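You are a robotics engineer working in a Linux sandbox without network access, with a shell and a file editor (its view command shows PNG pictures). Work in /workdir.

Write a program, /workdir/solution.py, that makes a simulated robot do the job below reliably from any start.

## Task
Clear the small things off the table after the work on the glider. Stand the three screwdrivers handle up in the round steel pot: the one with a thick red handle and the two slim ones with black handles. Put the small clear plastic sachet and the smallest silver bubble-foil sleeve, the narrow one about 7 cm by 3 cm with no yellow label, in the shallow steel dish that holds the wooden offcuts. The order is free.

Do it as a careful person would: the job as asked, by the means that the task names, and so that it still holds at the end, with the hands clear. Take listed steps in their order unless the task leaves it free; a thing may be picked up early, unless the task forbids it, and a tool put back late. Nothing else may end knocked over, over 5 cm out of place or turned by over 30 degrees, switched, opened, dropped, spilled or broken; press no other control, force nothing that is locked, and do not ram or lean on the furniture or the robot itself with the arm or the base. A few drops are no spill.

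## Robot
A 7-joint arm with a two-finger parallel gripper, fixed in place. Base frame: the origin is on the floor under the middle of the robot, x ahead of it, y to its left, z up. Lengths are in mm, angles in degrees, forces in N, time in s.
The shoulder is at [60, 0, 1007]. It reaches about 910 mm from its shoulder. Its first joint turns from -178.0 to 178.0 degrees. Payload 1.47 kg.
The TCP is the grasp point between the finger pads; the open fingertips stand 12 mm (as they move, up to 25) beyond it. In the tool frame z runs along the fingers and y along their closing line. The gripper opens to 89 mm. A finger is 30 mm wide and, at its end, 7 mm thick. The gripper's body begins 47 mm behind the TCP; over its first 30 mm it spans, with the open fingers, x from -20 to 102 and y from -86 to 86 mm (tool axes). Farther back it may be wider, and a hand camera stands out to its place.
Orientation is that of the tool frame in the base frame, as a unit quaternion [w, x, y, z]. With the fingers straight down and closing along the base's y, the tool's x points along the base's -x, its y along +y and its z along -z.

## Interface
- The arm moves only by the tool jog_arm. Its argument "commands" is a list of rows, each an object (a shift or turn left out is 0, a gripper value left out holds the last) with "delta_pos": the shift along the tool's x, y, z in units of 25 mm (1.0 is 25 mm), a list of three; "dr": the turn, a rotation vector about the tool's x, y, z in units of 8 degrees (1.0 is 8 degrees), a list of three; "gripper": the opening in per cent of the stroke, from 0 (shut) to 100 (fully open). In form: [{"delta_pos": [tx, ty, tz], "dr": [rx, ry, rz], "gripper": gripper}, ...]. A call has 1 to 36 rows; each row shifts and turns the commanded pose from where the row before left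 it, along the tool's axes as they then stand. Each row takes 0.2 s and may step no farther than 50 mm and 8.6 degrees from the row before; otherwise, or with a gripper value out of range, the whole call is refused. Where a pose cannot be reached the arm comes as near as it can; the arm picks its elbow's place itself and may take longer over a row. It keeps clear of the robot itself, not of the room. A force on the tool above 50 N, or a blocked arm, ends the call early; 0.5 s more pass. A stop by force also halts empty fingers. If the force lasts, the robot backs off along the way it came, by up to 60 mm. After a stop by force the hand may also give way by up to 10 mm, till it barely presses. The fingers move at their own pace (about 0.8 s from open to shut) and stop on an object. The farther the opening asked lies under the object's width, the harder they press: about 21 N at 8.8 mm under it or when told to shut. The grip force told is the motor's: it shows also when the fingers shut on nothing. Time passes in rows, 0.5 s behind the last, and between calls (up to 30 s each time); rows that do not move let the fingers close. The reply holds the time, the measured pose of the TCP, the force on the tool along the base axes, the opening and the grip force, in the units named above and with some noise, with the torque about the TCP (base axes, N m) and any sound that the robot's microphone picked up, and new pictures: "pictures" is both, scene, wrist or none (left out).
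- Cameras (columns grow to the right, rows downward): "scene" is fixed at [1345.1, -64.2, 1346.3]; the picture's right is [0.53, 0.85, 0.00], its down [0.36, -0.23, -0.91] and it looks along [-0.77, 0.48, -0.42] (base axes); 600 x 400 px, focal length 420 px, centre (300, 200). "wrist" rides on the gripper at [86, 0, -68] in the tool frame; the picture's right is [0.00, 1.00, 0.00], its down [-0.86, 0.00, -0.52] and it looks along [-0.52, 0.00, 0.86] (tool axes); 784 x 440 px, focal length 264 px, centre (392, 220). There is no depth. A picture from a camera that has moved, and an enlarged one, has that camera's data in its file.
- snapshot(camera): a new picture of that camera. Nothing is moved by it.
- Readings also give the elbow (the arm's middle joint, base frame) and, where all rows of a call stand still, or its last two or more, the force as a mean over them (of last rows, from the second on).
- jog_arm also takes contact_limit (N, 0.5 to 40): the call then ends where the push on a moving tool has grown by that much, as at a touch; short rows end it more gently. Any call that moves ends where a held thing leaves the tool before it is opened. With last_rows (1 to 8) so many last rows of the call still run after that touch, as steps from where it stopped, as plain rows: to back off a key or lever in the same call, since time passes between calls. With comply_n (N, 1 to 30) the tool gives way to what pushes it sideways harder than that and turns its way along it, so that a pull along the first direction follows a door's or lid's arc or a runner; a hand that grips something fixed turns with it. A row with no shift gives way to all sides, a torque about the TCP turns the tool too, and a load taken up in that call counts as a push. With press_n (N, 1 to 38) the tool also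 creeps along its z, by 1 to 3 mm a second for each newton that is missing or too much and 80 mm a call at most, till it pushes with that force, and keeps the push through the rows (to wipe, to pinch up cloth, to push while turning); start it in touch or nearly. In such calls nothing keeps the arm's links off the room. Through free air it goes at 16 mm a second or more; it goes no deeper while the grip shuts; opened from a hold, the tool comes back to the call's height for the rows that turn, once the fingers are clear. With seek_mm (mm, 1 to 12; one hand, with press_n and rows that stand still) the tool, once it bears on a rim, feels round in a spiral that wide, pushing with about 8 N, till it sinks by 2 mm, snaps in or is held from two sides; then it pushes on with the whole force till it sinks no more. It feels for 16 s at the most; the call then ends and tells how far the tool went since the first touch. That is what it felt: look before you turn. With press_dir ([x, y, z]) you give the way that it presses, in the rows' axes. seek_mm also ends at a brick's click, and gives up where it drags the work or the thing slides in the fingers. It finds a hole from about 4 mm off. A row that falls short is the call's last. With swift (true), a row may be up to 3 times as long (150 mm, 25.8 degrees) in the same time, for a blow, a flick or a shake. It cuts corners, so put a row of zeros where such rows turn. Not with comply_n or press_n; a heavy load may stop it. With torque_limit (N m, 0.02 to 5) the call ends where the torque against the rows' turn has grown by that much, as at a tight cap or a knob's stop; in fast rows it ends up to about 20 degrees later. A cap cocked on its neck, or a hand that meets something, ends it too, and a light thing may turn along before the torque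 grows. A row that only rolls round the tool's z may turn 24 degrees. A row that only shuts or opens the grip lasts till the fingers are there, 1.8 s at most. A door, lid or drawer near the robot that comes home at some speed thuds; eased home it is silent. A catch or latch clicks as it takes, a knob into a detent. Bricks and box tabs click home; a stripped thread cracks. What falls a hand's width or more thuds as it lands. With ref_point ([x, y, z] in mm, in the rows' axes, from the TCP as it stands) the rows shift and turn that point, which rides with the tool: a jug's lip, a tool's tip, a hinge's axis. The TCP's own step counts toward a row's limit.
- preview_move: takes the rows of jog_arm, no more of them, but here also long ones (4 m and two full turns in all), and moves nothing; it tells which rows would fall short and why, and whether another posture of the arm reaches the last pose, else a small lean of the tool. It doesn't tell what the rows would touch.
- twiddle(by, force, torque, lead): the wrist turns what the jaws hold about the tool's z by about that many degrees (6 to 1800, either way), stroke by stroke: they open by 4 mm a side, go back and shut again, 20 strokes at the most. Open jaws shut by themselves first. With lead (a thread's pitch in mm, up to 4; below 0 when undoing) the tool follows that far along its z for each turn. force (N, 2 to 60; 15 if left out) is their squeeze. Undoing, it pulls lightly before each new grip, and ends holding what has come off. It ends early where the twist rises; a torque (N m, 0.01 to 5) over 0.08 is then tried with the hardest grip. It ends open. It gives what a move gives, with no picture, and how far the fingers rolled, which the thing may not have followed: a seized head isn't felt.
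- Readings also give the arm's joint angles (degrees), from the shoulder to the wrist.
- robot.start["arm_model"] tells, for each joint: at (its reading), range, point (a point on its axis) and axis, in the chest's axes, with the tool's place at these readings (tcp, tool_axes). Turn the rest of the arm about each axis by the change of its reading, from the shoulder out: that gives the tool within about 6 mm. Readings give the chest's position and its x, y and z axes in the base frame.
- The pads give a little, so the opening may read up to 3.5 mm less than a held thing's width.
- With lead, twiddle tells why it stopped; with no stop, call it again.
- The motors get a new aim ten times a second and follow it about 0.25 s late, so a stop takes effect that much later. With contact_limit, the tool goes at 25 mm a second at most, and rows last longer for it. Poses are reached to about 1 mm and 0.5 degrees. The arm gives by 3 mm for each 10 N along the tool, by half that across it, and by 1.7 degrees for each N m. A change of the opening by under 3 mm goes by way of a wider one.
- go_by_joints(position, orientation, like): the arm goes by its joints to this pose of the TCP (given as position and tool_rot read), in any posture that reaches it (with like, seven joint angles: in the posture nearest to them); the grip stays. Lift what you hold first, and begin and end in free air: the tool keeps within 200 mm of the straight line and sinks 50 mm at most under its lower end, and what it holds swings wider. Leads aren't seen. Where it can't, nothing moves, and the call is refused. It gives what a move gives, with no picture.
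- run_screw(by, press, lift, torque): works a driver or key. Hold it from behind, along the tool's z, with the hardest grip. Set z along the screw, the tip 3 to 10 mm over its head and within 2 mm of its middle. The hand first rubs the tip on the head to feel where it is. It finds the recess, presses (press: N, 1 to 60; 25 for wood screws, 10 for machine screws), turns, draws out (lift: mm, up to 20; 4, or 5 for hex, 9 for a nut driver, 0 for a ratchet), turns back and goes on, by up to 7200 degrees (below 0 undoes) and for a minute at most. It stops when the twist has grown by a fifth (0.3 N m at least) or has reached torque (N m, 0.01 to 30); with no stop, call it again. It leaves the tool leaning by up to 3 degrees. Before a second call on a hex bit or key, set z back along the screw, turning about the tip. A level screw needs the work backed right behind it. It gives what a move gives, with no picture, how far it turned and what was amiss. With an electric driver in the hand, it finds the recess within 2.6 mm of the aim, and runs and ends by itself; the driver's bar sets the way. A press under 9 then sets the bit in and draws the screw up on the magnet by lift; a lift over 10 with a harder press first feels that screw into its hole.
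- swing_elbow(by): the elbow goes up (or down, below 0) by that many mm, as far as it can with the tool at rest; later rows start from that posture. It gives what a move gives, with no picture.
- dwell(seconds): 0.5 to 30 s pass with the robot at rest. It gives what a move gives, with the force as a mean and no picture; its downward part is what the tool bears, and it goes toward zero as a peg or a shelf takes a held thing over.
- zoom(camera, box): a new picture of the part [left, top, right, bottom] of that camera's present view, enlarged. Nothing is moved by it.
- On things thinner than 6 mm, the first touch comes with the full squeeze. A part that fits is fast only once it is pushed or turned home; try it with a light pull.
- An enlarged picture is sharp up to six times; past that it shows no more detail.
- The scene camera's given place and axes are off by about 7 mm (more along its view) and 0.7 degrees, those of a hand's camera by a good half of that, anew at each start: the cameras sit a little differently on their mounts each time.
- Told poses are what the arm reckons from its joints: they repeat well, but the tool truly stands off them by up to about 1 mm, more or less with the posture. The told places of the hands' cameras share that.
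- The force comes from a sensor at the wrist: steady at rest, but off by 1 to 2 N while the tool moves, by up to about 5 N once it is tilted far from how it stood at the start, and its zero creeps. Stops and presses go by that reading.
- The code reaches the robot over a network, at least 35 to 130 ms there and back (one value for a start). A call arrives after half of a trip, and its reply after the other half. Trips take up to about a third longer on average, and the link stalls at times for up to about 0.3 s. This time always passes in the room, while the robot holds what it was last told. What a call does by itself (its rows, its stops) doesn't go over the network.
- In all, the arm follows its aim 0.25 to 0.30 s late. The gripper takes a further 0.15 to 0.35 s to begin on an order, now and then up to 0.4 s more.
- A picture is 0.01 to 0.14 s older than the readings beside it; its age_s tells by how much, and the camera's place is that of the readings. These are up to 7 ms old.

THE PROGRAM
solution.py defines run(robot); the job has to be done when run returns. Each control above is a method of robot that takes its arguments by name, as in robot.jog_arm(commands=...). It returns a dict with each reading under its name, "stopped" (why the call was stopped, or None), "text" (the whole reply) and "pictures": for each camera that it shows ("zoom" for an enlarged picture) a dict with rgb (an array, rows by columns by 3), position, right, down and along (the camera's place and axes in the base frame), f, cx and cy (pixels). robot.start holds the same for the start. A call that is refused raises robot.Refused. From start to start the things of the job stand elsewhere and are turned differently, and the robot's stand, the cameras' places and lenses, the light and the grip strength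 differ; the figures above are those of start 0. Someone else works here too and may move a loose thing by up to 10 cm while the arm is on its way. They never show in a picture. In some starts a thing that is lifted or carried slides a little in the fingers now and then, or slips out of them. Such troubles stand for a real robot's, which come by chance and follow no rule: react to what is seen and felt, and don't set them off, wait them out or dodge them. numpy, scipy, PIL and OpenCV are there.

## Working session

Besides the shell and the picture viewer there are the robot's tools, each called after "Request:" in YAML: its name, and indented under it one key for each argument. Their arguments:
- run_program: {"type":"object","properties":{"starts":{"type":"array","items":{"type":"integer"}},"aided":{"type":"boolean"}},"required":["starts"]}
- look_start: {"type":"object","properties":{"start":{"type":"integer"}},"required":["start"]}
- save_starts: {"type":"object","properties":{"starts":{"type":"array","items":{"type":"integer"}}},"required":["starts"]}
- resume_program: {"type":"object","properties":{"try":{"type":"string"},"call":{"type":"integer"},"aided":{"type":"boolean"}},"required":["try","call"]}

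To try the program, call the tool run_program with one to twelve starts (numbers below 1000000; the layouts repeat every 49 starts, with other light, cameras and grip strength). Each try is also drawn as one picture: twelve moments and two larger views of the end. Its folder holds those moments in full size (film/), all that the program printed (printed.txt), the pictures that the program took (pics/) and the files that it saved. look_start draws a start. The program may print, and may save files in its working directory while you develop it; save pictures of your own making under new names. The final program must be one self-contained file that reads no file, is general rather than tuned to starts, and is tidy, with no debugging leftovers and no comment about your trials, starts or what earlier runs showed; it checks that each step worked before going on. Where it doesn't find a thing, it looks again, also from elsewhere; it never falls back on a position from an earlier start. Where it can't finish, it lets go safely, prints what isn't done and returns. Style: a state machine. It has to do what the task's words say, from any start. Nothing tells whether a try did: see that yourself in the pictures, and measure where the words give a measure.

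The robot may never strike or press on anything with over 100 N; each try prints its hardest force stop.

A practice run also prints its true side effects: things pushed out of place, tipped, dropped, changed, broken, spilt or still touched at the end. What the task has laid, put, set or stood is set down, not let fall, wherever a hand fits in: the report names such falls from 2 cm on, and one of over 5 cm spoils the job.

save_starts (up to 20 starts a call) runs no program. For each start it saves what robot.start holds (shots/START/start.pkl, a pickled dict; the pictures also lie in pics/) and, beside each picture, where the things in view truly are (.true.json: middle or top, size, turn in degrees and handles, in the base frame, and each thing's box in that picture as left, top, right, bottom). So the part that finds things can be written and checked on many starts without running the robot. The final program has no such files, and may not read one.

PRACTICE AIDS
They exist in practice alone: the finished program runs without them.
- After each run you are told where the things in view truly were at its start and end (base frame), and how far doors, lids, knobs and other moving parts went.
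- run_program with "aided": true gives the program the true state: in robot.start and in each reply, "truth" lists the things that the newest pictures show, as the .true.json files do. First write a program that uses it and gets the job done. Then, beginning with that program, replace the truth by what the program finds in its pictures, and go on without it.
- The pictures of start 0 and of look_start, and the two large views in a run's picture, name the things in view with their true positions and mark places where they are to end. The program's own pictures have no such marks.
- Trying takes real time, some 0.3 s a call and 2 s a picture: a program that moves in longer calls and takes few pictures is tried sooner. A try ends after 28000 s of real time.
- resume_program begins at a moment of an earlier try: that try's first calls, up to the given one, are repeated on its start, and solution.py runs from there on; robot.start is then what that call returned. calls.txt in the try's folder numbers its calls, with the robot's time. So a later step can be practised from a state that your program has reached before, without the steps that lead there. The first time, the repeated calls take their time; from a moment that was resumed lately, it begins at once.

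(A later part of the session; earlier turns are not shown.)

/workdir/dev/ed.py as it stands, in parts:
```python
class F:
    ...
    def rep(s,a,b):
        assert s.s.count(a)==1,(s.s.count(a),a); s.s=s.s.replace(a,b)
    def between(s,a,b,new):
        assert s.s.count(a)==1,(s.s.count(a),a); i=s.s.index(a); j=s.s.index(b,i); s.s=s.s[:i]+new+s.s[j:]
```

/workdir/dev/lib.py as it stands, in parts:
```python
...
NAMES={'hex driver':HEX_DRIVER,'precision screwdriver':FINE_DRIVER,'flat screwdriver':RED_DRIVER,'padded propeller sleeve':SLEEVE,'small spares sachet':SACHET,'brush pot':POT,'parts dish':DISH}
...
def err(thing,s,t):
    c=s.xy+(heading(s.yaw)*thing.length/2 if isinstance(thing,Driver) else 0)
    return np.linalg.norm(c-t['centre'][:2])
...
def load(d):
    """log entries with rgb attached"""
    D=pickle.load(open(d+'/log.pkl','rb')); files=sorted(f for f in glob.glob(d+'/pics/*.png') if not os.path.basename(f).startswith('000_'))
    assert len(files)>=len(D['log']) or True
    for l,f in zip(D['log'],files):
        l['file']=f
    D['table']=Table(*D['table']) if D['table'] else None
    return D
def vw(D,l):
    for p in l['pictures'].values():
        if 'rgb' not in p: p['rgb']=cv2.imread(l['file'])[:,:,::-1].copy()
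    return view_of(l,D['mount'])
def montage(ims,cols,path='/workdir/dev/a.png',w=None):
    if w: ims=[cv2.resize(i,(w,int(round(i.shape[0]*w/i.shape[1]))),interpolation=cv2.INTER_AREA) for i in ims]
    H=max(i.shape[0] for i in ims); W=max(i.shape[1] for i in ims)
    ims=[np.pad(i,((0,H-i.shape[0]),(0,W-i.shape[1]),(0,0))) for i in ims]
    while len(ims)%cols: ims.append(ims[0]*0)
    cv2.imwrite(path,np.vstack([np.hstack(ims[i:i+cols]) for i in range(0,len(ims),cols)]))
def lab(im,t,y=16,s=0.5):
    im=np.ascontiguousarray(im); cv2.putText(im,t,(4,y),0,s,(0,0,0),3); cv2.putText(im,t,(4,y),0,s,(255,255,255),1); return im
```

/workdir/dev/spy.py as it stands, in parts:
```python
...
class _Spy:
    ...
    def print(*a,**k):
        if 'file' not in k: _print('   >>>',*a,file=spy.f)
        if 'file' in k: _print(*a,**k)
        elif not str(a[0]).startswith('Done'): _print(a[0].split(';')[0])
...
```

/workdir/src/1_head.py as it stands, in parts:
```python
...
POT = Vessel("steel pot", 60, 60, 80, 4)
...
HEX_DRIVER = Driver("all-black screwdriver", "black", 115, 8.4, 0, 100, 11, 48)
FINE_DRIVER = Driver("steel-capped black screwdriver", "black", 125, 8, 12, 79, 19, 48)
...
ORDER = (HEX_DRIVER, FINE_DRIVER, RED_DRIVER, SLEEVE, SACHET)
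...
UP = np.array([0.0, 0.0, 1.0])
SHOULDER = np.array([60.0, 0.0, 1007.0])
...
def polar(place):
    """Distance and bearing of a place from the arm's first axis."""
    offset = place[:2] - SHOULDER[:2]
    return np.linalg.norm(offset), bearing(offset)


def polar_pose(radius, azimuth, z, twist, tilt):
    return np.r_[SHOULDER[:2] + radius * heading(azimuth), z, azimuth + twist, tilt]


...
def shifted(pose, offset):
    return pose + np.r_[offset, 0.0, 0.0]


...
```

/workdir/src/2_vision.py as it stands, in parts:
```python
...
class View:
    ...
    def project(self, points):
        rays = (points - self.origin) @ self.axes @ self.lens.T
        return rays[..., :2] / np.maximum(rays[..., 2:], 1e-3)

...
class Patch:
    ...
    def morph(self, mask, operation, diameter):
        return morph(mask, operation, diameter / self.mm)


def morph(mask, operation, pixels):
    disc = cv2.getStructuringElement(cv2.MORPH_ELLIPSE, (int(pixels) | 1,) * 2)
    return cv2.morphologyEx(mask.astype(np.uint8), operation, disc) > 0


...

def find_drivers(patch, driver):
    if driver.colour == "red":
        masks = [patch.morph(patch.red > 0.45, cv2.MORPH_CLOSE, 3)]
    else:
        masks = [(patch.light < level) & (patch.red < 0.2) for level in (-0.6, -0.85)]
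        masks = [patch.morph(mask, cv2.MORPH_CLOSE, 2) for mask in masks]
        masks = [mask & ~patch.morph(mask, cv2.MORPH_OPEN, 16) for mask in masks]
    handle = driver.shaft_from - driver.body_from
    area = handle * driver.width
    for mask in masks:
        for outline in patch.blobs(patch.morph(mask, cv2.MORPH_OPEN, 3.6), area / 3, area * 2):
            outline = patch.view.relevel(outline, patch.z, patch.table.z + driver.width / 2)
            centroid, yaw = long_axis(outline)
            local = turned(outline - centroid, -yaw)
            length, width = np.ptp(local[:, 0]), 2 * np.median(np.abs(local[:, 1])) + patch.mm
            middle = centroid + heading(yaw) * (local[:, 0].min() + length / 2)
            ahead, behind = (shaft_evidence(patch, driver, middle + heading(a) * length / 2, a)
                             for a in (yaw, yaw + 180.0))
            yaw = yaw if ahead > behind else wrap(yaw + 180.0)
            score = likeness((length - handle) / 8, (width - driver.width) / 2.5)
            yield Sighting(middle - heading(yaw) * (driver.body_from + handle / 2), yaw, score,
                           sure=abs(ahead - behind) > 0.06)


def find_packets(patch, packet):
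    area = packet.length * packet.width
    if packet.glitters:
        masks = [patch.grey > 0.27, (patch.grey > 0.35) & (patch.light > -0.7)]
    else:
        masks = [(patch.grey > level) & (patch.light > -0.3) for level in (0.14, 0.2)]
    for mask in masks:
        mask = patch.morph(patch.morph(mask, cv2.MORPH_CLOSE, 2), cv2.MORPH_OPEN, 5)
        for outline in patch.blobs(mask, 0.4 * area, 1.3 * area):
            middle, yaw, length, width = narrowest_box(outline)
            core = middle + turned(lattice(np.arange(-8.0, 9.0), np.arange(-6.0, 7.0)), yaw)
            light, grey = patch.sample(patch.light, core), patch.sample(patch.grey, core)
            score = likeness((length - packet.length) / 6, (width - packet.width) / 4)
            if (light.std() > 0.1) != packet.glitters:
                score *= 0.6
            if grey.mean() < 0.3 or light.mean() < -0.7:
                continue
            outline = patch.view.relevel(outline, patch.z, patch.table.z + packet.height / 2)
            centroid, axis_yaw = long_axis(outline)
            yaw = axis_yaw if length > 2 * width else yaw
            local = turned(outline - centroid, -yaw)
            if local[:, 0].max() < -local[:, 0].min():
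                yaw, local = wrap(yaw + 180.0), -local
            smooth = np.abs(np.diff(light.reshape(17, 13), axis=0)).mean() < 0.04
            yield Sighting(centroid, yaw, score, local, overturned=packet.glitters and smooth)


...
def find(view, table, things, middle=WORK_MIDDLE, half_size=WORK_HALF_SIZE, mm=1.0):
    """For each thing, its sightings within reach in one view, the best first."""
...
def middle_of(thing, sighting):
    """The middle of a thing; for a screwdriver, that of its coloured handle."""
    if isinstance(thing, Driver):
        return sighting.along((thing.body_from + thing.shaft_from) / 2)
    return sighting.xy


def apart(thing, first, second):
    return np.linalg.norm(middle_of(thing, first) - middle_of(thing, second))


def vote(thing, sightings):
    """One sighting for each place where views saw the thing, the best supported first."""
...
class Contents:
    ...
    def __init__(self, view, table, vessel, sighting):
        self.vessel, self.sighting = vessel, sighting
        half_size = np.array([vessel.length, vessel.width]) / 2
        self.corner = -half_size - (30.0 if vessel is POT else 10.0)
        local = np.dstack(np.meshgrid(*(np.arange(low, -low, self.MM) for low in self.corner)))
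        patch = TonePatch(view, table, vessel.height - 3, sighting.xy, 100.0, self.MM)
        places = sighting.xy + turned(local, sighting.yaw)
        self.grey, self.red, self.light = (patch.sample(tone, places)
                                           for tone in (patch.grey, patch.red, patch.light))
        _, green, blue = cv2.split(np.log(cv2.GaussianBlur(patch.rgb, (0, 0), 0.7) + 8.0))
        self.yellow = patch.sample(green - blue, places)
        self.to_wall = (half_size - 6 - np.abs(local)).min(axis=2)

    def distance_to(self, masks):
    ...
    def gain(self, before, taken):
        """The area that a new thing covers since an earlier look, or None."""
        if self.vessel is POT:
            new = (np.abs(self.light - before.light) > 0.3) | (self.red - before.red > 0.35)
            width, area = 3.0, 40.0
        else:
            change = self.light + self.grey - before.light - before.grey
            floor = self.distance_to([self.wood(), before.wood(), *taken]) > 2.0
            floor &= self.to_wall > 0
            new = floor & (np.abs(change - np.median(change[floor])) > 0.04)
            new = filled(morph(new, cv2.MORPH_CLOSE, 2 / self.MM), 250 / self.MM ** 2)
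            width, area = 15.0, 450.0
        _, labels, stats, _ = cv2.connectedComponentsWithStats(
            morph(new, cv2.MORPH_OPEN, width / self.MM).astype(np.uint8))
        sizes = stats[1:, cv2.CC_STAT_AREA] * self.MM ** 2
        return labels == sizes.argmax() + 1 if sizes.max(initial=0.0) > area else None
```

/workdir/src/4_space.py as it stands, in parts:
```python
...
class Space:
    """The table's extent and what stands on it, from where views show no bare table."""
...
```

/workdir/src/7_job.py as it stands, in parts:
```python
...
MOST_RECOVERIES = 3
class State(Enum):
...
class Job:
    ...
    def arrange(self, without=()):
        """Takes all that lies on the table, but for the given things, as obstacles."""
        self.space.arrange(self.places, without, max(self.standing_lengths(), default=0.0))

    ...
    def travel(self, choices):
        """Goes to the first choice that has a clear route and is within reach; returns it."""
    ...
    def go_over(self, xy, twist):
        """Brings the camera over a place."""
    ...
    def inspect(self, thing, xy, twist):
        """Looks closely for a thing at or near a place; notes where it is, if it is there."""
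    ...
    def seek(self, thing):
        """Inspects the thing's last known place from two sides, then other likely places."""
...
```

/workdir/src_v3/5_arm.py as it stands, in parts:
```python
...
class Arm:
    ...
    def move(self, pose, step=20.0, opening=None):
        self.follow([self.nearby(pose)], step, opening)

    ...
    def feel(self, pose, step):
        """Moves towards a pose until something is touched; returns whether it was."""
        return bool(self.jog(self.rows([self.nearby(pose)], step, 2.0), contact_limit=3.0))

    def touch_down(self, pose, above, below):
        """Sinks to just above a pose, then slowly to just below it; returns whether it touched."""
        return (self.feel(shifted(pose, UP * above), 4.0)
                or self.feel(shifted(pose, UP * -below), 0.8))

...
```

```bash
cd /workdir; cat src/7_*.py
```

```text
# ------------------------------------------------------------------- the job

# Places to look over the table from: radius, azimuth, twist and tilt.
SURVEYS = (
    ((400, -55, -30, 30), (330, -40, -110, 0), (450, -20, 10, 35), (330, 10, 0, 25),
     (450, 35, -10, 35), (330, 50, 110, 0), (400, 65, 30, 30), (320, 85, -10, 15)),
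    ((450, -70, 0, 35), (470, -40, 0, 40), (300, -30, 0, 10), (470, -8, 0, 40), (300, 15, 0, 10),
     (470, 22, 0, 40), (470, 52, 0, 40), (300, 60, 0, 10), (450, 85, 0, 35)))
SURVEY_Z = SHOULDER[2] + 110.0
# Where tips go down, from the pot's middle: one slot for each screwdriver, and spare ones.
POT_SLOTS = ((5.0, 5.0), (5.0, -5.0), (5.0, 0.0))
SPARE_SLOTS = ((3.0, 12.0), (3.0, -12.0))
PACKET_SQUEEZE = 6.0
MOST_TRIES = 20
MOST_MISSES = 8
MOST_RECOVERIES = 3


class State(Enum):
    SURVEY = auto()
    CHOOSE = auto()
    LOCATE = auto()
    APPROACH = auto()
    GRASP = auto()
    TURN = auto()
    STAND = auto()
    LAY = auto()
    VERIFY = auto()
    RECOVER = auto()
    FINISH = auto()
    END = auto()


class Job:
    """The state machine. Each state is a method that returns the next state."""

    def __init__(self, robot):
        self.arm = Arm(robot)
        self.mount = np.zeros(6)
        self.table = self.space = None
        self.leads = {}            # thing: where the last survey may have seen it
        self.places = {}           # thing: where it is taken to lie
        self.contents = {}         # vessel: the latest look into it
        self.former_contents = {}  # vessel: the look that a new thing is measured against
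        self.done = {}             # thing: the area that it covers in its vessel
        self.lifted = set()
        self.tries, self.misses, self.alarms = Counter(), Counter(), Counter()
        self.surveys = self.recoveries = 0
        self.thing = self.hold = self.grasp_pose = self.after_grasp = self.pot_yaw = None

    def run(self):
        state = State.SURVEY
        while state is not State.END:
            try:
                state = getattr(self, state.name.lower())()
            except (Setback, self.arm.robot.Refused) as setback:
                print(f"{state.name.lower()}: {setback}")
                state = State.END if state is State.FINISH else State.RECOVER
        for thing in ORDER:
            place = f"in the {vessel_for(thing).name}"
            print(f"Done: the {thing.name} is {place}." if thing in self.done else
                  f"Not done: the {thing.name} was not seen {place}.")

    # ---- states

    def survey(self):
        """Looks over the whole table; the first time, also calibrates the camera."""
        stations = SURVEYS[self.surveys % len(SURVEYS)]
        self.surveys += 1
        self.rest()
        views = []
        for radius, azimuth, twist, tilt in stations[::1 if self.arm.position[1] < 0 else -1]:
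            goal = self.arm.windings(polar_pose(radius, azimuth, SURVEY_Z, twist, tilt))[0]
            if self.arm.reaches([goal]):
                self.arm.follow([goal], 40.0, TRAVEL_OPENING)
                views.append(self.view())
        if len(views) < 3:
            raise Setback("too few places to look from")
        if self.table is None:
            self.mount, self.table = calibrate(views) or (self.mount, None)
        if self.table is None:
            raise Setback("the table was not made out")
        things = [thing for thing in (*ORDER, POT, DISH) if thing not in self.done]
        found = [find(view, self.table, things) for view in views]
        self.leads = {thing: vote(thing, [seen for part in found for seen in part[thing]])
                      for thing in things}
        self.places = {thing: leads[0] for thing, leads in self.leads.items() if leads}
        self.space = Space(views, self.table)
        return State.CHOOSE

    def choose(self):
        """Takes the next thing; one that keeps being missed is looked for anew, then put last."""
        self.recoveries = 0
        if self.space is None:
            return State.SURVEY if self.surveys < 3 else State.FINISH
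        waiting = [thing for thing in ORDER if thing not in self.done
                   and self.tries[thing] < MOST_TRIES and self.misses[thing] < MOST_MISSES]
        if not waiting:
            return State.FINISH
        self.thing = min(waiting, key=lambda thing: self.misses[thing] // 4)
        self.tries[self.thing] += 1
        self.misses[self.thing] += 1
        return State.SURVEY if self.misses[self.thing] % 4 == 3 else State.LOCATE

    def locate(self):
        """Looks closely at the thing and its vessel. A thing that fell may lie in the vessel."""
        if self.arm.is_twisted():
            self.rest()
        vessel = vessel_for(self.thing)
        is_known = vessel in self.places and vessel in self.contents
        if not is_known and not self.seek(vessel):
            return State.SURVEY
        if self.seek(self.thing):
            return State.APPROACH
        return State.VERIFY if self.thing in self.lifted else State.SURVEY

    def approach(self):
        """Chooses a grasp, hovers over it and makes sure that the thing still lies there."""
        thing, sighting = self.thing, self.places[self.thing]
        if isinstance(thing, Driver):
            ways = [(end_grasps, State.STAND), (shifting_grasps, State.TURN)]
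        elif sighting.overturned and thing in self.lifted and self.tries[thing] < MOST_TRIES / 2:
            ways = [(end_grasps, State.TURN), (upright_grasps, State.TURN)]
        else:
            ways = [(upright_grasps, State.LAY)]
        self.arrange(without=[thing])
        for grasps, after_grasp in ways:
            choices = grasp_choices(self.space, thing, grasps(self.space, thing, sighting))
            choice = self.travel(choices)
            if choice:
                break
        else:
            raise Setback(f"no way to grasp the {thing.name}")
        self.grasp_pose, self.after_grasp = choice[1], after_grasp
        view, middle = self.view(), middle_of(thing, sighting)
        for seen in find(view, self.table, [thing], middle, 110.0, 0.5)[thing]:
            if apart(thing, seen, sighting) < 6.0:
                self.grasp_pose[:2] += middle_of(thing, seen) - middle
                sighting.xy = sighting.xy + middle_of(thing, seen) - middle
        self.check_place(view, thing)
        return State.GRASP

    def grasp(self):
        """Feels for the table, shuts the fingers just above it and lifts the thing."""
        arm, thing, pose = self.arm, self.thing, self.grasp_pose
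        arm.grip(approach_opening(thing))
        arm.move(shifted(pose, UP * 22.0))
        if not arm.touch_down(pose, 4.0, 8.0):
            raise Setback("the table was not felt")
        if arm.position[2] > pose[2] + 5.0:
            raise Setback("the fingers came down on something")
        arm.shift(UP * (0.6 + fingertip_z(thing.width) - fingertip_z(arm.opening)))
        self.check_place(self.view(), thing)
        hold = Hold(thing, self.places[thing], self.table, arm)
        arm.grip(0.0 if isinstance(thing, Driver) else hold.opening - PACKET_SQUEEZE)
        if arm.grip_force < 6.0:
            arm.grip(arm.opening - PACKET_SQUEEZE)
        if not hold.fits(arm.opening) or arm.grip_force < 2.0:
            raise Setback(f"the {thing.name} is not between the fingers")
        self.hold, hold.opening = hold, arm.opening
        self.lifted.add(thing)
        self.misses[thing] = 0
        del self.places[thing]
        arm.shift(UP * 30.0, 8.0)
        self.check_hold()
        return self.after_grasp

    def turn(self):
        """Lays a screwdriver so that its end can be grasped, or a packet right side up."""
        self.set_down()
        return State.CHOOSE

    def stand(self):
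        """Lowers the screwdriver tip first on to the pot's floor and lets it lean on the rim."""
        arm, hold, standing = self.arm, self.hold, self.standing_lengths()
        floor = np.r_[self.places[POT].xy, self.table.z + POT.floor]
        height = max(standing, default=POT.height) + 21.0
        self.arrange(without=[POT])
        choices = [poses for poses in pot_choices(arm, hold, floor, height, self.pot_yaw)
                   if self.space.clearance(poses, 40.0, hold).min() > 10.0]
        yaw = self.carry(choices, "the pot")[0][3]
        for slot in (POT_SLOTS[len(standing)], *SPARE_SLOTS):
            if self.lower_tip(floor + np.r_[turned(slot, yaw), 0.0], height, yaw):
                break
        else:
            raise Setback("the tip does not come to rest on the pot's floor")
        if not passes_rim(self.view(), self.table, self.thing, floor[:2], yaw):
            raise Setback("the handle does not pass through the pot's mouth")
        self.pot_yaw = yaw
        self.let_go(hold.opening + 14.0, -60.0 * arm.axes[:, 2])
        return State.VERIFY

    def lay(self):
        """Lowers the packet over free floor of the dish until it touches, and lets go."""
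        arm = self.arm
        choices = dish_choices(arm, self.hold, self.contents[DISH], self.areas_in(DISH))
        pose = self.carry(choices, "the dish")[1]
        self.check_place(self.view(), DISH)
        arm.touch_down(pose, 18.0, 5.0)
        self.check_hold()
        self.check_place(self.view(), DISH)
        arm.shift(UP * 0.5)
        self.let_go(arm.opening + 4.0, UP * 40.0)
        return State.VERIFY

    def verify(self):
        """Looks into the vessel: the thing is done once it shows there."""
        vessel = vessel_for(self.thing)
        if self.seek(vessel):
            area = self.contents[vessel].gain(self.former_contents[vessel], self.areas_in(vessel))
            if area is not None:
                self.done[self.thing] = area
                self.former_contents[vessel] = self.contents[vessel]
                return State.CHOOSE
        print(f"The {self.thing.name} does not show in the {vessel.name}; looking for it.")
        return State.SURVEY

    def recover(self):
        """After a setback: gets clear, and sets down what is still held."""
        arm = self.arm
        self.recoveries += 1
        if self.recoveries > MOST_RECOVERIES:
            return State.FINISH
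        if self.holds():
            arm.shift(UP * (100.0 if isinstance(self.thing, Driver) else 30.0))
            self.set_down()
            return State.CHOOSE
        if self.hold:
            self.places[self.thing] = self.hold.sighting(arm.pose)
        self.let_go(max(arm.opening, approach_opening(self.thing or ORDER[0])), UP * 40.0)
        return State.CHOOSE

    def finish(self):
        """Lowers what is still held until it touches, lets go and takes the hand away."""
        arm = self.arm
        if self.holds():
            arm.feel(shifted(arm.pose, UP * (self.hold.taken_at[2] - arm.position[2])), 2.0)
            self.let_go(approach_opening(self.thing), UP * 50.0)
        self.hold = None
        self.rest()
        return State.END

    # ---- handling

    def holds(self):
        return (self.hold is not None and self.arm.opening > 0.55 * self.hold.opening
                and self.arm.grip_force > 1.5)

    def check_hold(self):
        if not self.holds():
            raise Setback(f"the {self.thing.name} slipped out")

    def let_go(self, opening, retreat):
        self.hold = None
        self.arm.grip(opening)
        self.arm.shift(retreat, 7.0)

    def carry(self, choices, goal):
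        """Takes the held thing to the first choice within reach, and returns that choice."""
        self.arrange()
        choice = self.travel(choices)
        if not choice and self.travel(retreat_choices(self.space, self.arm.pose, self.hold)):
            choice = self.travel(choices)
        if not choice:
            raise Setback(f"no way to {goal} with the {self.thing.name}")
        self.check_hold()
        return choice

    def set_down(self):
        """Lays the held thing on a free part of the table and lets go."""
        self.arrange()
        pose = self.carry(table_choices(self.space, self.arm, self.hold), "a free place")[1]
        self.arm.touch_down(pose, 4.0, 5.0)
        self.check_hold()
        self.places[self.thing] = self.hold.sighting(self.arm.pose)
        self.let_go(approach_opening(self.thing), UP * 45.0)

    def lower_tip(self, spot, height, yaw):
        """Lowers the screwdriver from a height; returns whether it rests on the pot's floor."""
        arm, hold = self.arm, self.hold
        arm.move(upright_pose(hold, spot + UP * height, yaw), 15.0)
        if arm.feel(upright_pose(hold, spot + UP * (POT.height - 20.0), yaw), 5.0):
            self.check_hold()
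            self.check_place(self.view(), POT)
            return False
        self.check_place(self.view(), POT)
        lean = 10.0 if self.thing.width < 12.0 else 4.0
        touched = any(arm.feel(upright_pose(hold, spot + UP * rise, yaw, tilt), step)
                      for rise, tilt, step in ((12, 0.0, 4.0), (9, lean, 3.0), (-15, lean, 1.0)))
        self.check_hold()
        return touched and (arm.position + arm.axes @ hold.tip - spot)[2] < 18.0

    # ---- moving

    def standing_lengths(self):
        return [thing.length for thing in self.done if isinstance(thing, Driver)]

    def arrange(self, without=()):
        """Takes all that lies on the table, but for the given things, as obstacles."""
        self.space.arrange(self.places, without, max(self.standing_lengths(), default=0.0))

    def is_clear(self, route):
        opening = self.hold.opening if self.hold else TRAVEL_OPENING
        poses = subdivide([self.arm.pose, self.arm.pose, *route], 12.0, 5.0)
        gaps = self.space.clearance(poses, opening, self.hold, with_table=True)
        return gaps.min() >= min(20.0, gaps[0] - 1.0, gaps[-1] - 1.0)

    def travel(self, choices):
        """Goes to the first choice that has a clear route and is within reach; returns it."""
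        for upright, choice in itertools.product((False, True), choices[:24]):
            for goal in self.arm.windings(choice[0]):
                onward = [pose + goal - choice[0] for pose in choice[1:]]
                route = next(filter(self.is_clear, routes(self.arm.pose, goal, upright)), None)
                if route is not None and self.arm.reaches(route + onward):
                    self.arm.follow(route, opening=None if self.hold else TRAVEL_OPENING)
                    return choice
        return None

    def rest(self):
        """Raises the empty hand into free air and straightens the arm there."""
        arm = self.arm
        radius, azimuth = polar(arm.position)
        twist = wrap(arm.pose[3] - azimuth)
        if self.space and arm.position[2] < SURVEY_Z - 40.0:
            self.arrange()
            if not self.travel([[polar_pose(400.0, azimuth, SURVEY_Z, twist * share, tilt)]
                                for share in (1.0, 0.5) for tilt in (0.0, arm.pose[4])]):
                arm.shift(UP * (SURVEY_Z - 40.0 - arm.position[2]), 25.0)
        if arm.is_twisted() or self.space is None:
            arm.untwist(polar_pose(min(radius, 400.0), azimuth, SURVEY_Z + 30.0, 0.0, 0.0))

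    def go_over(self, xy, twist):
        """Brings the camera over a place."""
        radius, azimuth = polar(xy)
        tilt = 25.0 if radius > 300.0 else 10.0
        radius = np.clip(radius - 80.0, 280.0, 560.0)
        self.arrange()
        if not self.travel([[polar_pose(radius - back, azimuth, self.table.z + height, twist, tilt)]
                            for height, back in ((215.0, 0.0), (250.0, 50.0))]):
            raise Setback("no way to a place to look from")

    # ---- looking

    def view(self):
        return View(self.arm.picture(), self.arm, self.mount, 2.0 if self.table else 8.0)

    def close_view(self, wide, xy, height, half):
        """An enlarged view of a square round a place, from where a wide view was just taken."""
        corners = np.r_[xy, self.table.z + height] + lattice([-half, half], [-half, half], [0])
        pixels, size = wide.project(corners), np.array(wide.rgb.shape[1::-1])
        low = np.clip(pixels.min(axis=0), 0, size - 80)
        high = np.clip(pixels.max(axis=0), low + 80, size)
        return View(self.arm.picture([int(n) for n in (*low, *high)]), self.arm, self.mount)

    def inspect(self, thing, xy, twist):
        """Looks closely for a thing at or near a place; notes where it is, if it is there."""
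        for _ in range(2):
            self.go_over(xy, twist)
            wide = self.view()
            self.space.carve(wide)
            found = find(wide, self.table, [thing], xy, 260.0, 0.7)[thing]
            if not found:
                return False
            aimed, xy = xy, middle_of(thing, found[0])
            if np.linalg.norm(xy - aimed) < 40.0:
                break
        half = 0.7 * thing.length if isinstance(thing, Driver) else 0.5 * thing.length + 25.0
        close = self.close_view(wide, xy, thing.height if thing is POT else 0.0, half)
        found = find(close, self.table, [thing], xy, half + 20.0, 0.5)[thing]
        if not found or found[0].score < 0.45 or not found[0].sure:
            return False
        if thing not in self.places or apart(thing, found[0], self.places[thing]) > 8.0:
            self.alarms[thing] = 0
        sighting = self.places[thing] = found[0]
        if isinstance(thing, Vessel):
            if thing in self.former_contents:
                yaw = self.former_contents[thing].sighting.yaw
                sighting.yaw = yaw + wrap(2 * (sighting.yaw - yaw)) / 2
            self.contents[thing] = Contents(close, self.table, thing, sighting)
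            self.former_contents.setdefault(thing, self.contents[thing])
        return True

    def seek(self, thing):
        """Inspects the thing's last known place from two sides, then other likely places."""
        last = [self.places[thing]] if thing in self.places else []
        looks = [(lead, twist) for lead in last for twist in (0.0, 70.0)]
        looks += [(lead, 0.0) for lead in self.leads[thing][:3]
                  if all(apart(thing, lead, known) > 100.0 for known in last)]
        if any(self.inspect(thing, middle_of(thing, lead), twist) for lead, twist in looks):
            return True
        self.places.pop(thing, None)
        print(f"The {thing.name} was not found; looking again.")
        return False

    def check_place(self, view, thing):
        """Raises the alarm if a thing seems gone, unless close looks twice found it unmoved."""
        if self.alarms[thing] < 2 and not still_there(view, self.table, thing, self.places[thing]):
            self.alarms[thing] += 1
            self.contents.pop(thing, None)
            raise Setback(f"the {thing.name} no longer shows in its place")

    def areas_in(self, vessel):
        return [area for thing, area in self.done.items() if vessel_for(thing) is vessel]


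def run(robot):
    Job(robot).run()
```

```bash
cd /workdir; rm -rf src_v4; cp -r src src_v4; cat dev/ed.py; cat dev/spy.py; cat dev/scen.py; cat dev/lib.py; cat dev/pg.py; cat dev/ev2.py; cat dev/m.py; cat dev/pk.py
```

```text
class F:
    def __init__(s,p): s.p='/workdir/'+p; s.s=open(s.p).read()
    def __enter__(s): return s
    def __exit__(s,t,*a):
        if t is None: open(s.p,'w').write(s.s)
    def rep(s,a,b):
        assert s.s.count(a)==1,(s.s.count(a),a); s.s=s.s.replace(a,b)
    def between(s,a,b,new):
        assert s.s.count(a)==1,(s.s.count(a),a); i=s.s.index(a); j=s.s.index(b,i); s.s=s.s[:i]+new+s.s[j:]


# ======== development logging
import pickle as _pk, sys as _sys, traceback as _tb
_TN={'hex driver':HEX_DRIVER,'precision screwdriver':FINE_DRIVER,'flat screwdriver':RED_DRIVER,'padded propeller sleeve':SLEEVE,'small spares sachet':SACHET,'brush pot':POT,'parts dish':DISH}
def _v(a,n=0): return '['+' '.join(f'{x:.{n}f}' for x in a)+']'
class _Spy:
    def __init__(s,robot):
        s._r=robot; s.start=robot.start; s.Refused=robot.Refused; s.log=[]; s.last=robot.start; s.job=None; s.f=open('trace.txt','w'); s.n=0; s.arm=Arm(robot); s.T={}
    def true(s,r):
        j=s.job; o=''
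        for t in r.get('truth') or []:
            th=_TN.get(t['name'])
            if th is None: continue
            c=np.array(t['centre'])
            if j.hold and th is j.hold.thing:
                d=s.arm.axes.T@(c-s.arm.position); m=j.hold.origin+(j.hold.axis*th.length/2 if isinstance(th,Driver) else 0)
                el=np.degrees(np.arcsin(np.clip(abs((s.arm.axes@j.hold.axis)[2]),0,1)))
                o+=f" HELD {_v(d-m)} tilt {t.get('tilt')}/{el:.0f}"
            elif t['name'] in s.T and np.linalg.norm(c-s.T[t['name']])>3: o+=f" MOVED {t['name']} {_v(c-s.T[t['name']])} tilt {t.get('tilt')}"
            s.T[t['name']]=c
        return o
    def __getattr__(s,name):
        fn=getattr(s._r,name)
        def call(**k):
            s.n+=1
            st='>'.join(f.name for f in _tb.extract_stack()[:-1] if f.name not in('run','jog','<module>','follow','picture','<listcomp>','<genexpr>') and f.filename==call.__code__.co_filename)
            r=fn(**k); j=s.job
            if 'position' in r:
                s.last=s.arm.reading=r; snd=[l for l in r['text'].split('\n') if 'sound' in l or 'heard' in l]
                stop=(r['stopped'] or ''); stop='TOUCH' if 'as much as was asked' in stop else stop[:140]
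                print(s.n,f"t{r['time']:.0f}",st,_v(s.arm.pose,1),'o',r['opening'],'g',r['grip_force'],'F',_v(r['force'],1),'q',_v(r['joint angles']),stop,snd or '',s.true(r),file=s.f)
            elif name=='preview_move':
                if 'short' in r['text']: print(s.n,'  preview',r['text'][18:130],file=s.f)
            else:
                e=dict(r,at=s.last['position'],rot=s.last['tool_rot'],opening=s.last['opening'],where=st,n=s.n,thing=j.thing.name if j.thing else None,
                  hold=None if not j.hold else {k:v for k,v in vars(j.hold).items() if k!='thing'},done=[t.name for t in j.done],places={t.name:(p.xy.copy(),p.yaw) for t,p in j.places.items()},outline=getattr(j.places.get(j.thing),'outline',None))
                e=_pk.loads(_pk.dumps(e))
                for p in e['pictures'].values(): del p['rgb']
                s.log.append(e)
                print(s.n,'  PIC',st,s.true(r),file=s.f)
            s.f.flush()
            return r
        return call
_print=print
def run(robot):
    global print
    spy=_Spy(robot); job=spy.job=Job(spy)
    def print(*a,**k):
        if 'file' not in k: _print('   >>>',*a,file=spy.f)
        if 'file' in k: _print(*a,**k)
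        elif not str(a[0]).startswith('Done'): _print(a[0].split(';')[0])
    try: job.run()
    finally:
        _pk.dump(dict(log=spy.log,mount=job.mount,table=job.table and (job.table.z,job.table.tone),clutter=job.space and job.space.obstacles.data-[0,0,job.table.z],edge=job.space and job.space.edge),open('log.pkl','wb'))

# ======== development scenario: lay each screwdriver close by the pot first
ORDER=ORDER[:3]
_first=set(); _ap=Job.approach; _tc=table_choices; _goal=[]
def _approach(s):
    th=s.thing
    if th in _first: return _ap(s)
    pot=s.places[POT].xy; rng=np.random.default_rng(int(pot[0])+int(th.length)); S=s.space; src=s.places[th]
    s.arrange(without=[th])
    for k in range(300):
        mid=pot+heading(rng.uniform(0,360))*rng.uniform(34,70); yaw=rng.uniform(0,360); t=Sighting(mid-heading(yaw)*th.length/2,yaw,1)
        if S.room_for(th,t)<6 or grasp_choices(S,th,end_grasps(S,th,t)): continue
        ch=grasp_choices(S,th,[g for g in shifting_grasps(S,th,t) if abs(wrap(2*(g[1][3]-yaw)))<1])
        if not ch or S.clearance([ch[0][1]],approach_opening(th))[0]<6: continue
        p=ch[0][1]; al=(p[:2]-on_table(S.table,t.xy,p[3],p[4])[:2])@heading(yaw)
        c=s.travel(grasp_choices(S,th,[(0,on_table(S.table,src.along(al),src.yaw+p[3]-yaw,p[4]))]))
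        if c:
            print('scene',th.name[:5],int(al),int(p[3]-yaw),int(p[4]))
            _goal[:]=[ch[0]]; s.grasp_pose,s.after_grasp=c[1],State.TURN; return State.GRASP
    _first.add(th); return _ap(s)
def table_choices(space,arm,hold):
    if _goal: _first.add(hold.thing); return [_goal.pop()]
    return _tc(space,arm,hold)
Job.approach=_approach
import sys,glob,pickle,time,os
sys.path.insert(0,'/workdir/dev')
exec(''.join(open(f).read() for f in sorted(glob.glob('/workdir/src/[0-9]_*.py'))))
np.set_printoptions(suppress=True,linewidth=200,precision=1)
NAMES={'hex driver':HEX_DRIVER,'precision screwdriver':FINE_DRIVER,'flat screwdriver':RED_DRIVER,'padded propeller sleeve':SLEEVE,'small spares sachet':SACHET,'brush pot':POT,'parts dish':DISH}
class FakeArm:
    def __init__(s,l):
        s.position=np.array(l['at']); w,x,y,z=l['rot']; s.axes=Rotation.from_quat([x,y,z,w]).as_matrix(); s.opening=l.get('opening',l.get('open',88.8))
def view_of(l,mount,border=2):
    p=l['pictures']; return View(p['zoom'] if 'zoom' in p else p['wrist'],FakeArm(l),mount,border)
def err(thing,s,t):
    c=s.xy+(heading(s.yaw)*thing.length/2 if isinstance(thing,Driver) else 0)
    return np.linalg.norm(c-t['centre'][:2])
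import json
def load(d):
    """log entries with rgb attached"""
    D=pickle.load(open(d+'/log.pkl','rb')); files=sorted(f for f in glob.glob(d+'/pics/*.png') if not os.path.basename(f).startswith('000_'))
    assert len(files)>=len(D['log']) or True
    for l,f in zip(D['log'],files):
        l['file']=f
    D['table']=Table(*D['table']) if D['table'] else None
    return D
def vw(D,l):
    for p in l['pictures'].values():
        if 'rgb' not in p: p['rgb']=cv2.imread(l['file'])[:,:,::-1].copy()
    return view_of(l,D['mount'])
def montage(ims,cols,path='/workdir/dev/a.png',w=None):
    if w: ims=[cv2.resize(i,(w,int(round(i.shape[0]*w/i.shape[1]))),interpolation=cv2.INTER_AREA) for i in ims]
    H=max(i.shape[0] for i in ims); W=max(i.shape[1] for i in ims)
    ims=[np.pad(i,((0,H-i.shape[0]),(0,W-i.shape[1]),(0,0))) for i in ims]
    while len(ims)%cols: ims.append(ims[0]*0)
    cv2.imwrite(path,np.vstack([np.hstack(ims[i:i+cols]) for i in range(0,len(ims),cols)]))
def lab(im,t,y=16,s=0.5):
    im=np.ascontiguousarray(im); cv2.putText(im,t,(4,y),0,s,(0,0,0),3); cv2.putText(im,t,(4,y),0,s,(255,255,255),1); return im
from lib import *
from multiprocessing import Pool
def sizes(b,a):
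    local=np.dstack(np.meshgrid(*(np.arange(low,-low,b.MM) for low in b.corner))); r=np.linalg.norm(local,axis=2)
    new=(abs(b.light-a.light)>0.3)|(b.red-a.red>.35)
    return [b.gain(a,[]) is not None]+[(morph(new&(r<29),cv2.MORPH_OPEN,k)).sum()/4 for k in (3,5,7)]
def one(d):
    R=[]; D=load(d); T=D['table']; prev=None
    for l in D['log']:
        if 'close' in l['where'] and 'screwdriver' in l['thing'] and POT.name in l['places']:
            v=vw(D,l); xy=l['places'][POT.name][0]
            if abs(v.project(np.r_[xy,880])[0]-v.rgb.shape[1]/2)>40: continue
            f=find(v,T,[POT],xy,75,0.5)[POT]
            if not f: continue
            C=Contents(v,T,POT,f[0]); t=[t for t in l['truth'] if t['name'] in NAMES and NAMES[t['name']].name==l['thing']]
            isin='verify' in l['where'] and (not t or t[0]['centre'][2]>840)
            if prev: R.append([isin]+sizes(C,prev)+[int(d[8:11]),int(d.split('start')[-1]),l['n']])
            if isin or not prev: prev=C
    return R
R=np.array(sum(Pool(4).map(one,sorted(glob.glob('../runs/009*')+glob.glob('../runs/01[0158]*')+glob.glob('../runs/02[56]*'))),[]))
pos,neg=R[R[:,0]>0],R[R[:,0]==0]; print(len(pos),len(neg)); print(pos[pos[:,2].argsort()][:8]); print(neg[neg[:,2].argsort()][-8:])
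import sys,glob,re
for d in sorted(glob.glob('/workdir/runs/'+sys.argv[1]),key=lambda d:(d.split('_start')[0],int(d.split('start')[-1]))):
    print('==',d.split('/')[-1]); last=None
    for l in open(d+'/trace.txt'):
        w=l.split(); m=re.search(r'HELD \[(.*?)\] tilt (\S+)/(\S+)',l); head=' '.join(w[:3])
        if m:
            v=[float(x) for x in m.group(1).split()]+[(float(m.group(2))-float(m.group(3))+30)%60-30]
            if max(abs(a-b) for a,b in zip(v,last or [0]*4))>3.5: print('  ',head,m.group(0),re.findall(r' o \S+ g \S+',l)); last=v
        elif 'grasp' in l: last=None
        if 'MOVED' in l and ('stand>' not in l and 'verify' not in l and 'lay>' not in l or 'brush' in l or 'parts dish' in l): print('  ',head,l[l.index('MOVED'):].strip())
        if ('sound' in l or 'heard' in l or 'stopped' in l) and '>>>' not in l and 'left the tool' not in l: print('  ',head,l[l.rfind(']',0,150):].strip()[:150])
        if '>>>' in l and '>>> Done' not in l and 'stopped' not in l: print(l.rstrip()[:150])
from lib import *
# m.py run regex cols width
import re
ims=[]
for d in sorted(glob.glob('/workdir/runs/'+sys.argv[1])):
    D=load(d)
    for l in D['log']:
        if re.search(sys.argv[2],f"{l['n']} {l['where']} {l['thing']}"):
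            ims.append(lab(cv2.imread(l['file']),f"{d.split('start')[-1]} #{l['n']} {l['where'][-25:]}",26,0.9))
print(len(ims)); montage(ims,int(sys.argv[3]),w=int(sys.argv[4]))
from lib import *
# pk.py cols width run:n,n ...
ims=[]
for a in sys.argv[3:]:
    r,ns=a.split(':'); D=load('/workdir/runs/'+r.replace('s','_start'))
    for n in ns.split(','):
        l=min(D['log'],key=lambda l:abs(l['n']-int(n)-.1)); ims.append(lab(cv2.imread(l['file']),f"{r} #{l['n']} {l['where'][-25:]}",26,0.8))
montage(ims,int(sys.argv[1]),w=int(sys.argv[2]))
```

```bash
cd /workdir; cat > /tmp/e.py <<'EOF'
import sys; sys.path.insert(0,'dev')
from ed import F
with F('src/2_vision.py') as f:
    f.rep('''        self.corner = -half_size - (30.0 if vessel is POT else 10.0)
''','''        self.corner = -half_size - 10.0
''')
    f.rep('''        self.to_wall = (half_size - 6 - np.abs(local)).min(axis=2)
''','''        self.to_wall = (half_size[0] - 1 - np.linalg.norm(local, axis=2) if vessel is POT else
                        (half_size - 6 - np.abs(local)).min(axis=2))
''')
    f.rep('''(self.red - before.red > 0.35)
''','''(self.red - before.red > 0.35)
            new &= self.to_wall > 0
''')
    f.rep('''        masks = [(patch.light < level) & (patch.red < 0.2) for level in (-0.6, -0.85)]
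        masks = [patch.morph(mask, cv2.MORPH_CLOSE, 2) for mask in masks]
''','''        masks = [patch.light < -0.6, patch.light < -0.85,
                 (patch.light < -0.4) & (patch.grey > 0.25)]
        masks = [patch.morph(mask & (patch.red < 0.2), cv2.MORPH_CLOSE, 2) for mask in masks]
''')
with F('src/7_job.py') as f:
    f.rep('''SURVEY_Z = SHOULDER[2] + 110.0
''','''SURVEY_Z = SHOULDER[2] + 110.0
# Sides to look at a place from: the hand's twist, and how much farther out it stands.
SIDES = ((0.0, 0.0), (70.0, 0.0), (-70.0, 0.0), (0.0, 100.0))
''')
    f.rep('''        if self.seek(self.thing):
            return State.APPROACH
''','''        if self.seek(self.thing):
            self.former_contents[vessel] = self.contents[vessel]
            return State.APPROACH
''')
    f.rep('''        arm.move(shifted(pose, UP * 22.0))
        if not arm.touch_down(pose, 4.0, 8.0):
''','''        if not (arm.feel(shifted(pose, UP * 22.0), 5.0) or arm.touch_down(pose, 4.0, 8.0)):
''')
    f.rep('''        self.recoveries += 1
        if self.recoveries > MOST_RECOVERIES:
''','''        self.contents.clear()
        self.recoveries += 1
        if self.recoveries > MOST_RECOVERIES:
''')
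    f.rep('''            self.contents.pop(thing, None)
''','')
    f.rep('''"""After a setback: gets clear, and sets down what is still held."""''','''"""After a setback: forgets the looks into the vessels, gets clear and empties the hand."""''')
    f.between('''    def go_over(self, xy, twist):''','''    # ---- looking''','''    def go_over(self, xy, twist, farther):
        """Brings the camera over a place; returns whether there was a way."""
        radius, azimuth = polar(xy)
        tilt = 25.0 if radius > 300.0 else 10.0
        radius = np.clip(radius - 80.0, 280.0, 560.0) + farther
        self.arrange()
        return bool(self.travel([[polar_pose(radius - back, azimuth, self.table.z + z, twist, tilt)]
                                 for z, back in ((215.0, 0.0), (250.0, 50.0))]))

''')
    f.rep('''    def inspect(self, thing, xy, twist):''','''    def inspect(self, thing, xy, side):''')
    f.rep('''            self.go_over(xy, twist)
''','''            if not self.go_over(xy, *side):
                return False
''')
    f.between('''        """Inspects the thing's last known place from two sides''','''            return True
        self.places.pop''','''        """Inspects the thing's last known place from all sides, then other likely places."""
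        last = [self.places[thing]] if thing in self.places else []
        looks = list(itertools.product(last, SIDES))
        looks += [(lead, SIDES[0]) for lead in self.leads[thing][:3]
                  if all(apart(thing, lead, known) > 100.0 for known in last)]
        if any(self.inspect(thing, middle_of(thing, lead), side) for lead, side in looks):
''')
EOF
python3 /tmp/e.py; awk 'length>100{print FILENAME": "FNR}' src/*; ./build.sh dev; ls dev; cat dev/st.py | head -40
```

```text
a.png
base.py
cal.py
cl.py
cov.py
cov2.py
df.py
dg.py
dg2.py
dg3.py
dishes.pkl
dp.pkl
dp.py
ed.py
ev.py
ev2.py
ex.py
f.py
k.py
lib.py
m.py
m0.png
m12.png
m18.png
m6.png
oc.py
only_packets.py
pc.py
pg.py
pk.py
rel.py
s0.png
scen.py
sl.py
sp.py
spy.py
st.py
tab.py
wd.pkl
wd.py
from lib import *
from multiprocessing import Pool
def one(d):
    R=[]
    try: D=load(d)
    except Exception: return R
    for l in D['log']:
        if l.get('where') not in('approach>view','grasp>view') or l['thing'] not in l['places'] or 'file' not in l: continue
        th=[t for t in ORDER if t.name==l['thing']][0]; s=Sighting(*l['places'][th.name],1,l.get('outline'))
        t=[t for t in l['truth'] if NAMES.get(t['name']) is th]; e=err(th,s,t[0]) if t else 99
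        if isinstance(th,Packet):
            if s.outline is None: continue
            loc=0.7*s.outline
        else: loc=lattice(np.arange(th.body_from+3.,th.shaft_from-3),[0.])
        p=TonePatch(vw(D,l),D['table'],th.height/2,middle_of(th,s),100.,.5); pl=s.xy+turned(loc,s.yaw); pl=pl[p.sample(p.seen,pl)>.99]
        if not len(pl): continue
        ms=[coloured_like(p.tone,th),coloured_like(p.tone,th)|(p.grey>.3),(p.grey>.14)|(p.red>.4)]
        R.append((d[8:].replace('_start','s'),l['n'],th.name[:5],int(e),*[round(float(p.sample(p.morph(m,cv2.MORPH_DILATE,4),pl).mean()),2) for m in ms]))
    return R
R=sum(Pool(4).map(one,sorted(glob.glob('../runs/01[0158]*')+glob.glob('../runs/025*'))),[])
print(len(R))
for k in (4,5,6):
    print('there',sorted([r for r in R if r[3]<12],key=lambda r:r[k])[:5]); print('gone',sorted([r for r in R if r[3]>=12],key=lambda r:-r[k])[:5])
```

```bash
cd /workdir; python3 - <<'EOF'
import sys; sys.path.insert(0,'dev')
from ed import F
with F('src/7_job.py') as f:
    f.rep('''        self.space = Space(views, self.table)
''','''        self.contents.clear()
        self.space = Space(views, self.table)
''')
EOF
cat > dev/fm.py <<'EOF'
from lib import *
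from multiprocessing import Pool
import lib, inspect as _i
src=open('/workdir/src_v4/2_vision.py').read(); i=src.index('def find_drivers'); j=src.index('def find_packets')
new_fd=lib.find_drivers; ns=dict(vars(lib)); exec(src[i:j],ns); old_fd=ns['find_drivers']
def one(d):
    cv2.setNumThreads(1)
    R=[]; D=load(d); T=D['table']
    sv=[l for l in D['log'] if l['where'].startswith('survey')][:8]
    tr={}
    for l in sv:
        for t in l['truth']:
            if t['name'] in NAMES: tr[NAMES[t['name']]]=t
    for k,fd in enumerate((old_fd,new_fd)):
        lib.find_drivers=fd
        F=[find(vw(D,l),T,[HEX_DRIVER,FINE_DRIVER]) for l in sv]
        for th in (HEX_DRIVER,FINE_DRIVER):
            V=vote(th,[s for f in F for s in f[th]])
            rank=next((n for n,s in enumerate(V) if np.linalg.norm(middle_of(th,s)-tr[th]['centre'][:2])<30),9)
            R.append(('sv',k,d[8:],0,th.name[:5],rank,len(V),0))
    for l in D['log']:
        if 'close' not in l['where'] or 'black' not in (l['thing'] or ''): continue
        th=[t for t in ORDER if t.name==l['thing']][0]; t=[t for t in l['truth'] if NAMES.get(t['name']) is th]
        if not t or t[0]['centre'][2]>812: continue
        v=vw(D,l); c=np.array(t[0]['centre'])
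        if np.abs(v.project(c)/v.rgb.shape[1::-1]-.5).max()>.2: continue
        for k,fd in enumerate((old_fd,new_fd)):
            lib.find_drivers=fd
            f=find(v,T,[th],c[:2],0.7*th.length+30,0.5)[th]
            R.append(('cl',k,d[8:],l['n'],th.name[:5],round(err(th,f[0],t[0]),1) if f else 99,round(f[0].score,2) if f else 0,bool(f and f[0].sure)))
    return R
R=sum(Pool(4).map(one,sorted(glob.glob('../runs/01[158]*')+glob.glob('../runs/02[56]*'))),[])
for k in (0,1):
    S=[r for r in R if r[0]=='sv' and r[1]==k]; print(k,'survey',len(S),Counter(r[5] for r in S),np.mean([r[6] for r in S]),[r[2:] for r in S if r[5]])
    C=[r for r in R if r[0]=='cl' and r[1]==k]; print(k,'close',len(C),np.percentile([r[5] for r in C],[50,90,97]),np.percentile([100*r[6] for r in C],[3,10,50]),[r[2:] for r in C if r[5]>3 or r[6]<.5 or not r[7]])
EOF
cd dev; time python3 fm.py
```

```text
0 survey 104 Counter({0: 104}) 4.201923076923077 []
0 close 190 [1.  1.8 3.3] [83.  93.9 99. ] [('011_start24', 33, 'all-b', np.float64(3.3), 1.0, True), ('011_start24', 63, 'steel', np.float64(3.8), 0.99, True), ('011_start24', 84, 'steel', np.float64(3.6), 0.99, True), ('025_start126', 80, 'steel', np.float64(3.3), 0.97, True), ('026_start64', 56, 'all-b', 99, 0, False), ('026_start64', 72, 'all-b', 99, 0, False), ('026_start65', 68, 'all-b', 99, 0, False)]
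1 survey 104 Counter({0: 104}) 6.173076923076923 []
1 close 190 [1.  1.7 3. ] [84.7 95.  99. ] [('011_start24', 33, 'all-b', np.float64(3.3), 1.0, True), ('011_start24', 63, 'steel', np.float64(3.8), 0.99, True), ('011_start24', 84, 'steel', np.float64(3.6), 0.99, True), ('025_start126', 80, 'steel', np.float64(3.4), 0.99, True), ('026_start64', 72, 'all-b', 99, 0, False), ('026_start65', 68, 'all-b', 99, 0, False)]
real	2m37.756s
user	4m17.566s
sys	0m35.243s
```

```bash
cd /workdir; cat > dev/fm2.py <<'EOF'
from lib import *
from multiprocessing import Pool
import lib
src=open('/workdir/src_v4/2_vision.py').read(); i=src.index('def find_drivers'); j=src.index('def find_packets')
new_fd=lib.find_drivers; ns=dict(vars(lib)); exec(src[i:j],ns); old_fd=ns['find_drivers']
def one(d):
    cv2.setNumThreads(1)
    R=[]; D=load(d); T=D['table']
    for l in D['log']:
        if not l['where'].endswith('inspect>view'): continue
        v=vw(D,l); tr={NAMES[t['name']]:t for t in l['truth'] if t['name'] in NAMES}
        for k,fd in enumerate((old_fd,new_fd)):
            lib.find_drivers=fd
            F=find(v,T,[HEX_DRIVER,FINE_DRIVER],v.origin[:2],280.,0.7)
            for th in F:
                for s in F[th]:
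                    m=middle_of(th,s)
                    if (th not in tr or np.linalg.norm(m-tr[th]['centre'][:2])>30) and s.score>.4:
                        near=min(l['truth'],key=lambda t:np.linalg.norm(m-t.get('centre',t.get('top'))[:2]))
                        R.append((k,d[8:],l['n'],th.name[:5],round(s.score,2),bool(s.sure),near['name'],tuple(v.project(np.r_[m,804]).astype(int))))
    return R
R=sum(Pool(4).map(one,sorted(glob.glob('../runs/01[58]*')+glob.glob('../runs/02[56]*'))),[])
pickle.dump(R,open('fm2.pkl','wb'))
for k in (0,1):
    C=Counter((r[3],r[6],r[5]) for r in R if r[0]==k)
    print(k,[(c,n,max(r[4] for r in R if r[0]==k and (r[3],r[6],r[5])==c)) for c,n in C.most_common()])
EOF
cd dev; time python3 fm2.py
```

```text
0 [(('steel', 'hex driver', False), 8, 0.95), (('all-b', 'padded propeller sleeve', True), 4, 0.66), (('steel', 'balsa offcut', False), 3, 0.82), (('steel', 'parts dish', False), 3, 0.54), (('steel', 'padded propeller sleeve', True), 2, 0.61), (('all-b', 'padded propeller sleeve', False), 2, 0.57), (('all-b', 'balsa offcut', True), 1, 0.58), (('steel', 'padded propeller sleeve', False), 1, 0.63), (('steel', 'flat screwdriver', False), 1, 0.9), (('steel', 'hex driver', True), 1, 0.89)]
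1 [(('steel', 'hex driver', False), 9, 0.95), (('steel', 'shrink tube offcut', True), 5, 0.72), (('all-b', 'padded propeller sleeve', True), 4, 0.66), (('steel', 'balsa offcut', False), 3, 0.82), (('steel', 'parts dish', False), 3, 0.54), (('steel', 'padded tail sleeve', False), 2, 0.8), (('steel', 'foam crumb', False), 2, 0.87), (('steel', 'shrink tube offcut', False), 2, 0.48), (('steel', 'padded propeller sleeve', True), 2, 0.61), (('steel', 'flat screwdriver', False), 2, 0.9), (('all-b', 'padded propeller sleeve', False), 2, 0.57), (('steel', 'carbon glider wing', True), 1, 0.47), (('all-b', 'carbon glider wing', False), 1, 0.62), (('all-b', 'balsa offcut', True), 1, 0.58), (('steel', 'padded wing sleeve', False), 1, 0.48), (('steel', 'padded propeller sleeve', False), 1, 0.63), (('steel', 'cable tie offcut', False), 1, 0.66), (('all-b', 'flat screwdriver', False), 1, 0.96), (('steel', 'precision screwdriver', False), 1, 0.43), (('all-b', 'precision screwdriver', False), 1, 0.62), (('steel', 'hex driver', True), 1, 0.89)]
real	1m28.844s
user	2m26.754s
sys	0m24.229s
```

```bash
cd /workdir/dev; cat > /tmp/v.py <<'EOF'
import sys; sys.path.insert(0,'/workdir/dev')
from lib import *
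R=pickle.load(open('fm2.pkl','rb')); ims=[]
for r in R:
    if r[0]==1 and (r[5] or r[4]>.79):
        D=load('../runs/'+r[1]); l=[l for l in D['log'] if l['n']==r[2]][0]; im=cv2.imread(l['file']); x,y=map(int,r[7])
        im=np.pad(im,((60,60),(60,60),(0,0)))[y:y+120,x:x+120]; im=cv2.resize(im,(200,200),interpolation=cv2.INTER_CUBIC); cv2.circle(im,(100,100),2,(0,0,255),-1)
        ims.append(lab(lab(im,f"{r[1].replace('_start','s')} #{r[2]}"),f"{r[3]} {r[4]} {r[5]}",192))
montage(ims,7)
EOF
python3 /tmp/v.py
```

```text
(no output)
```

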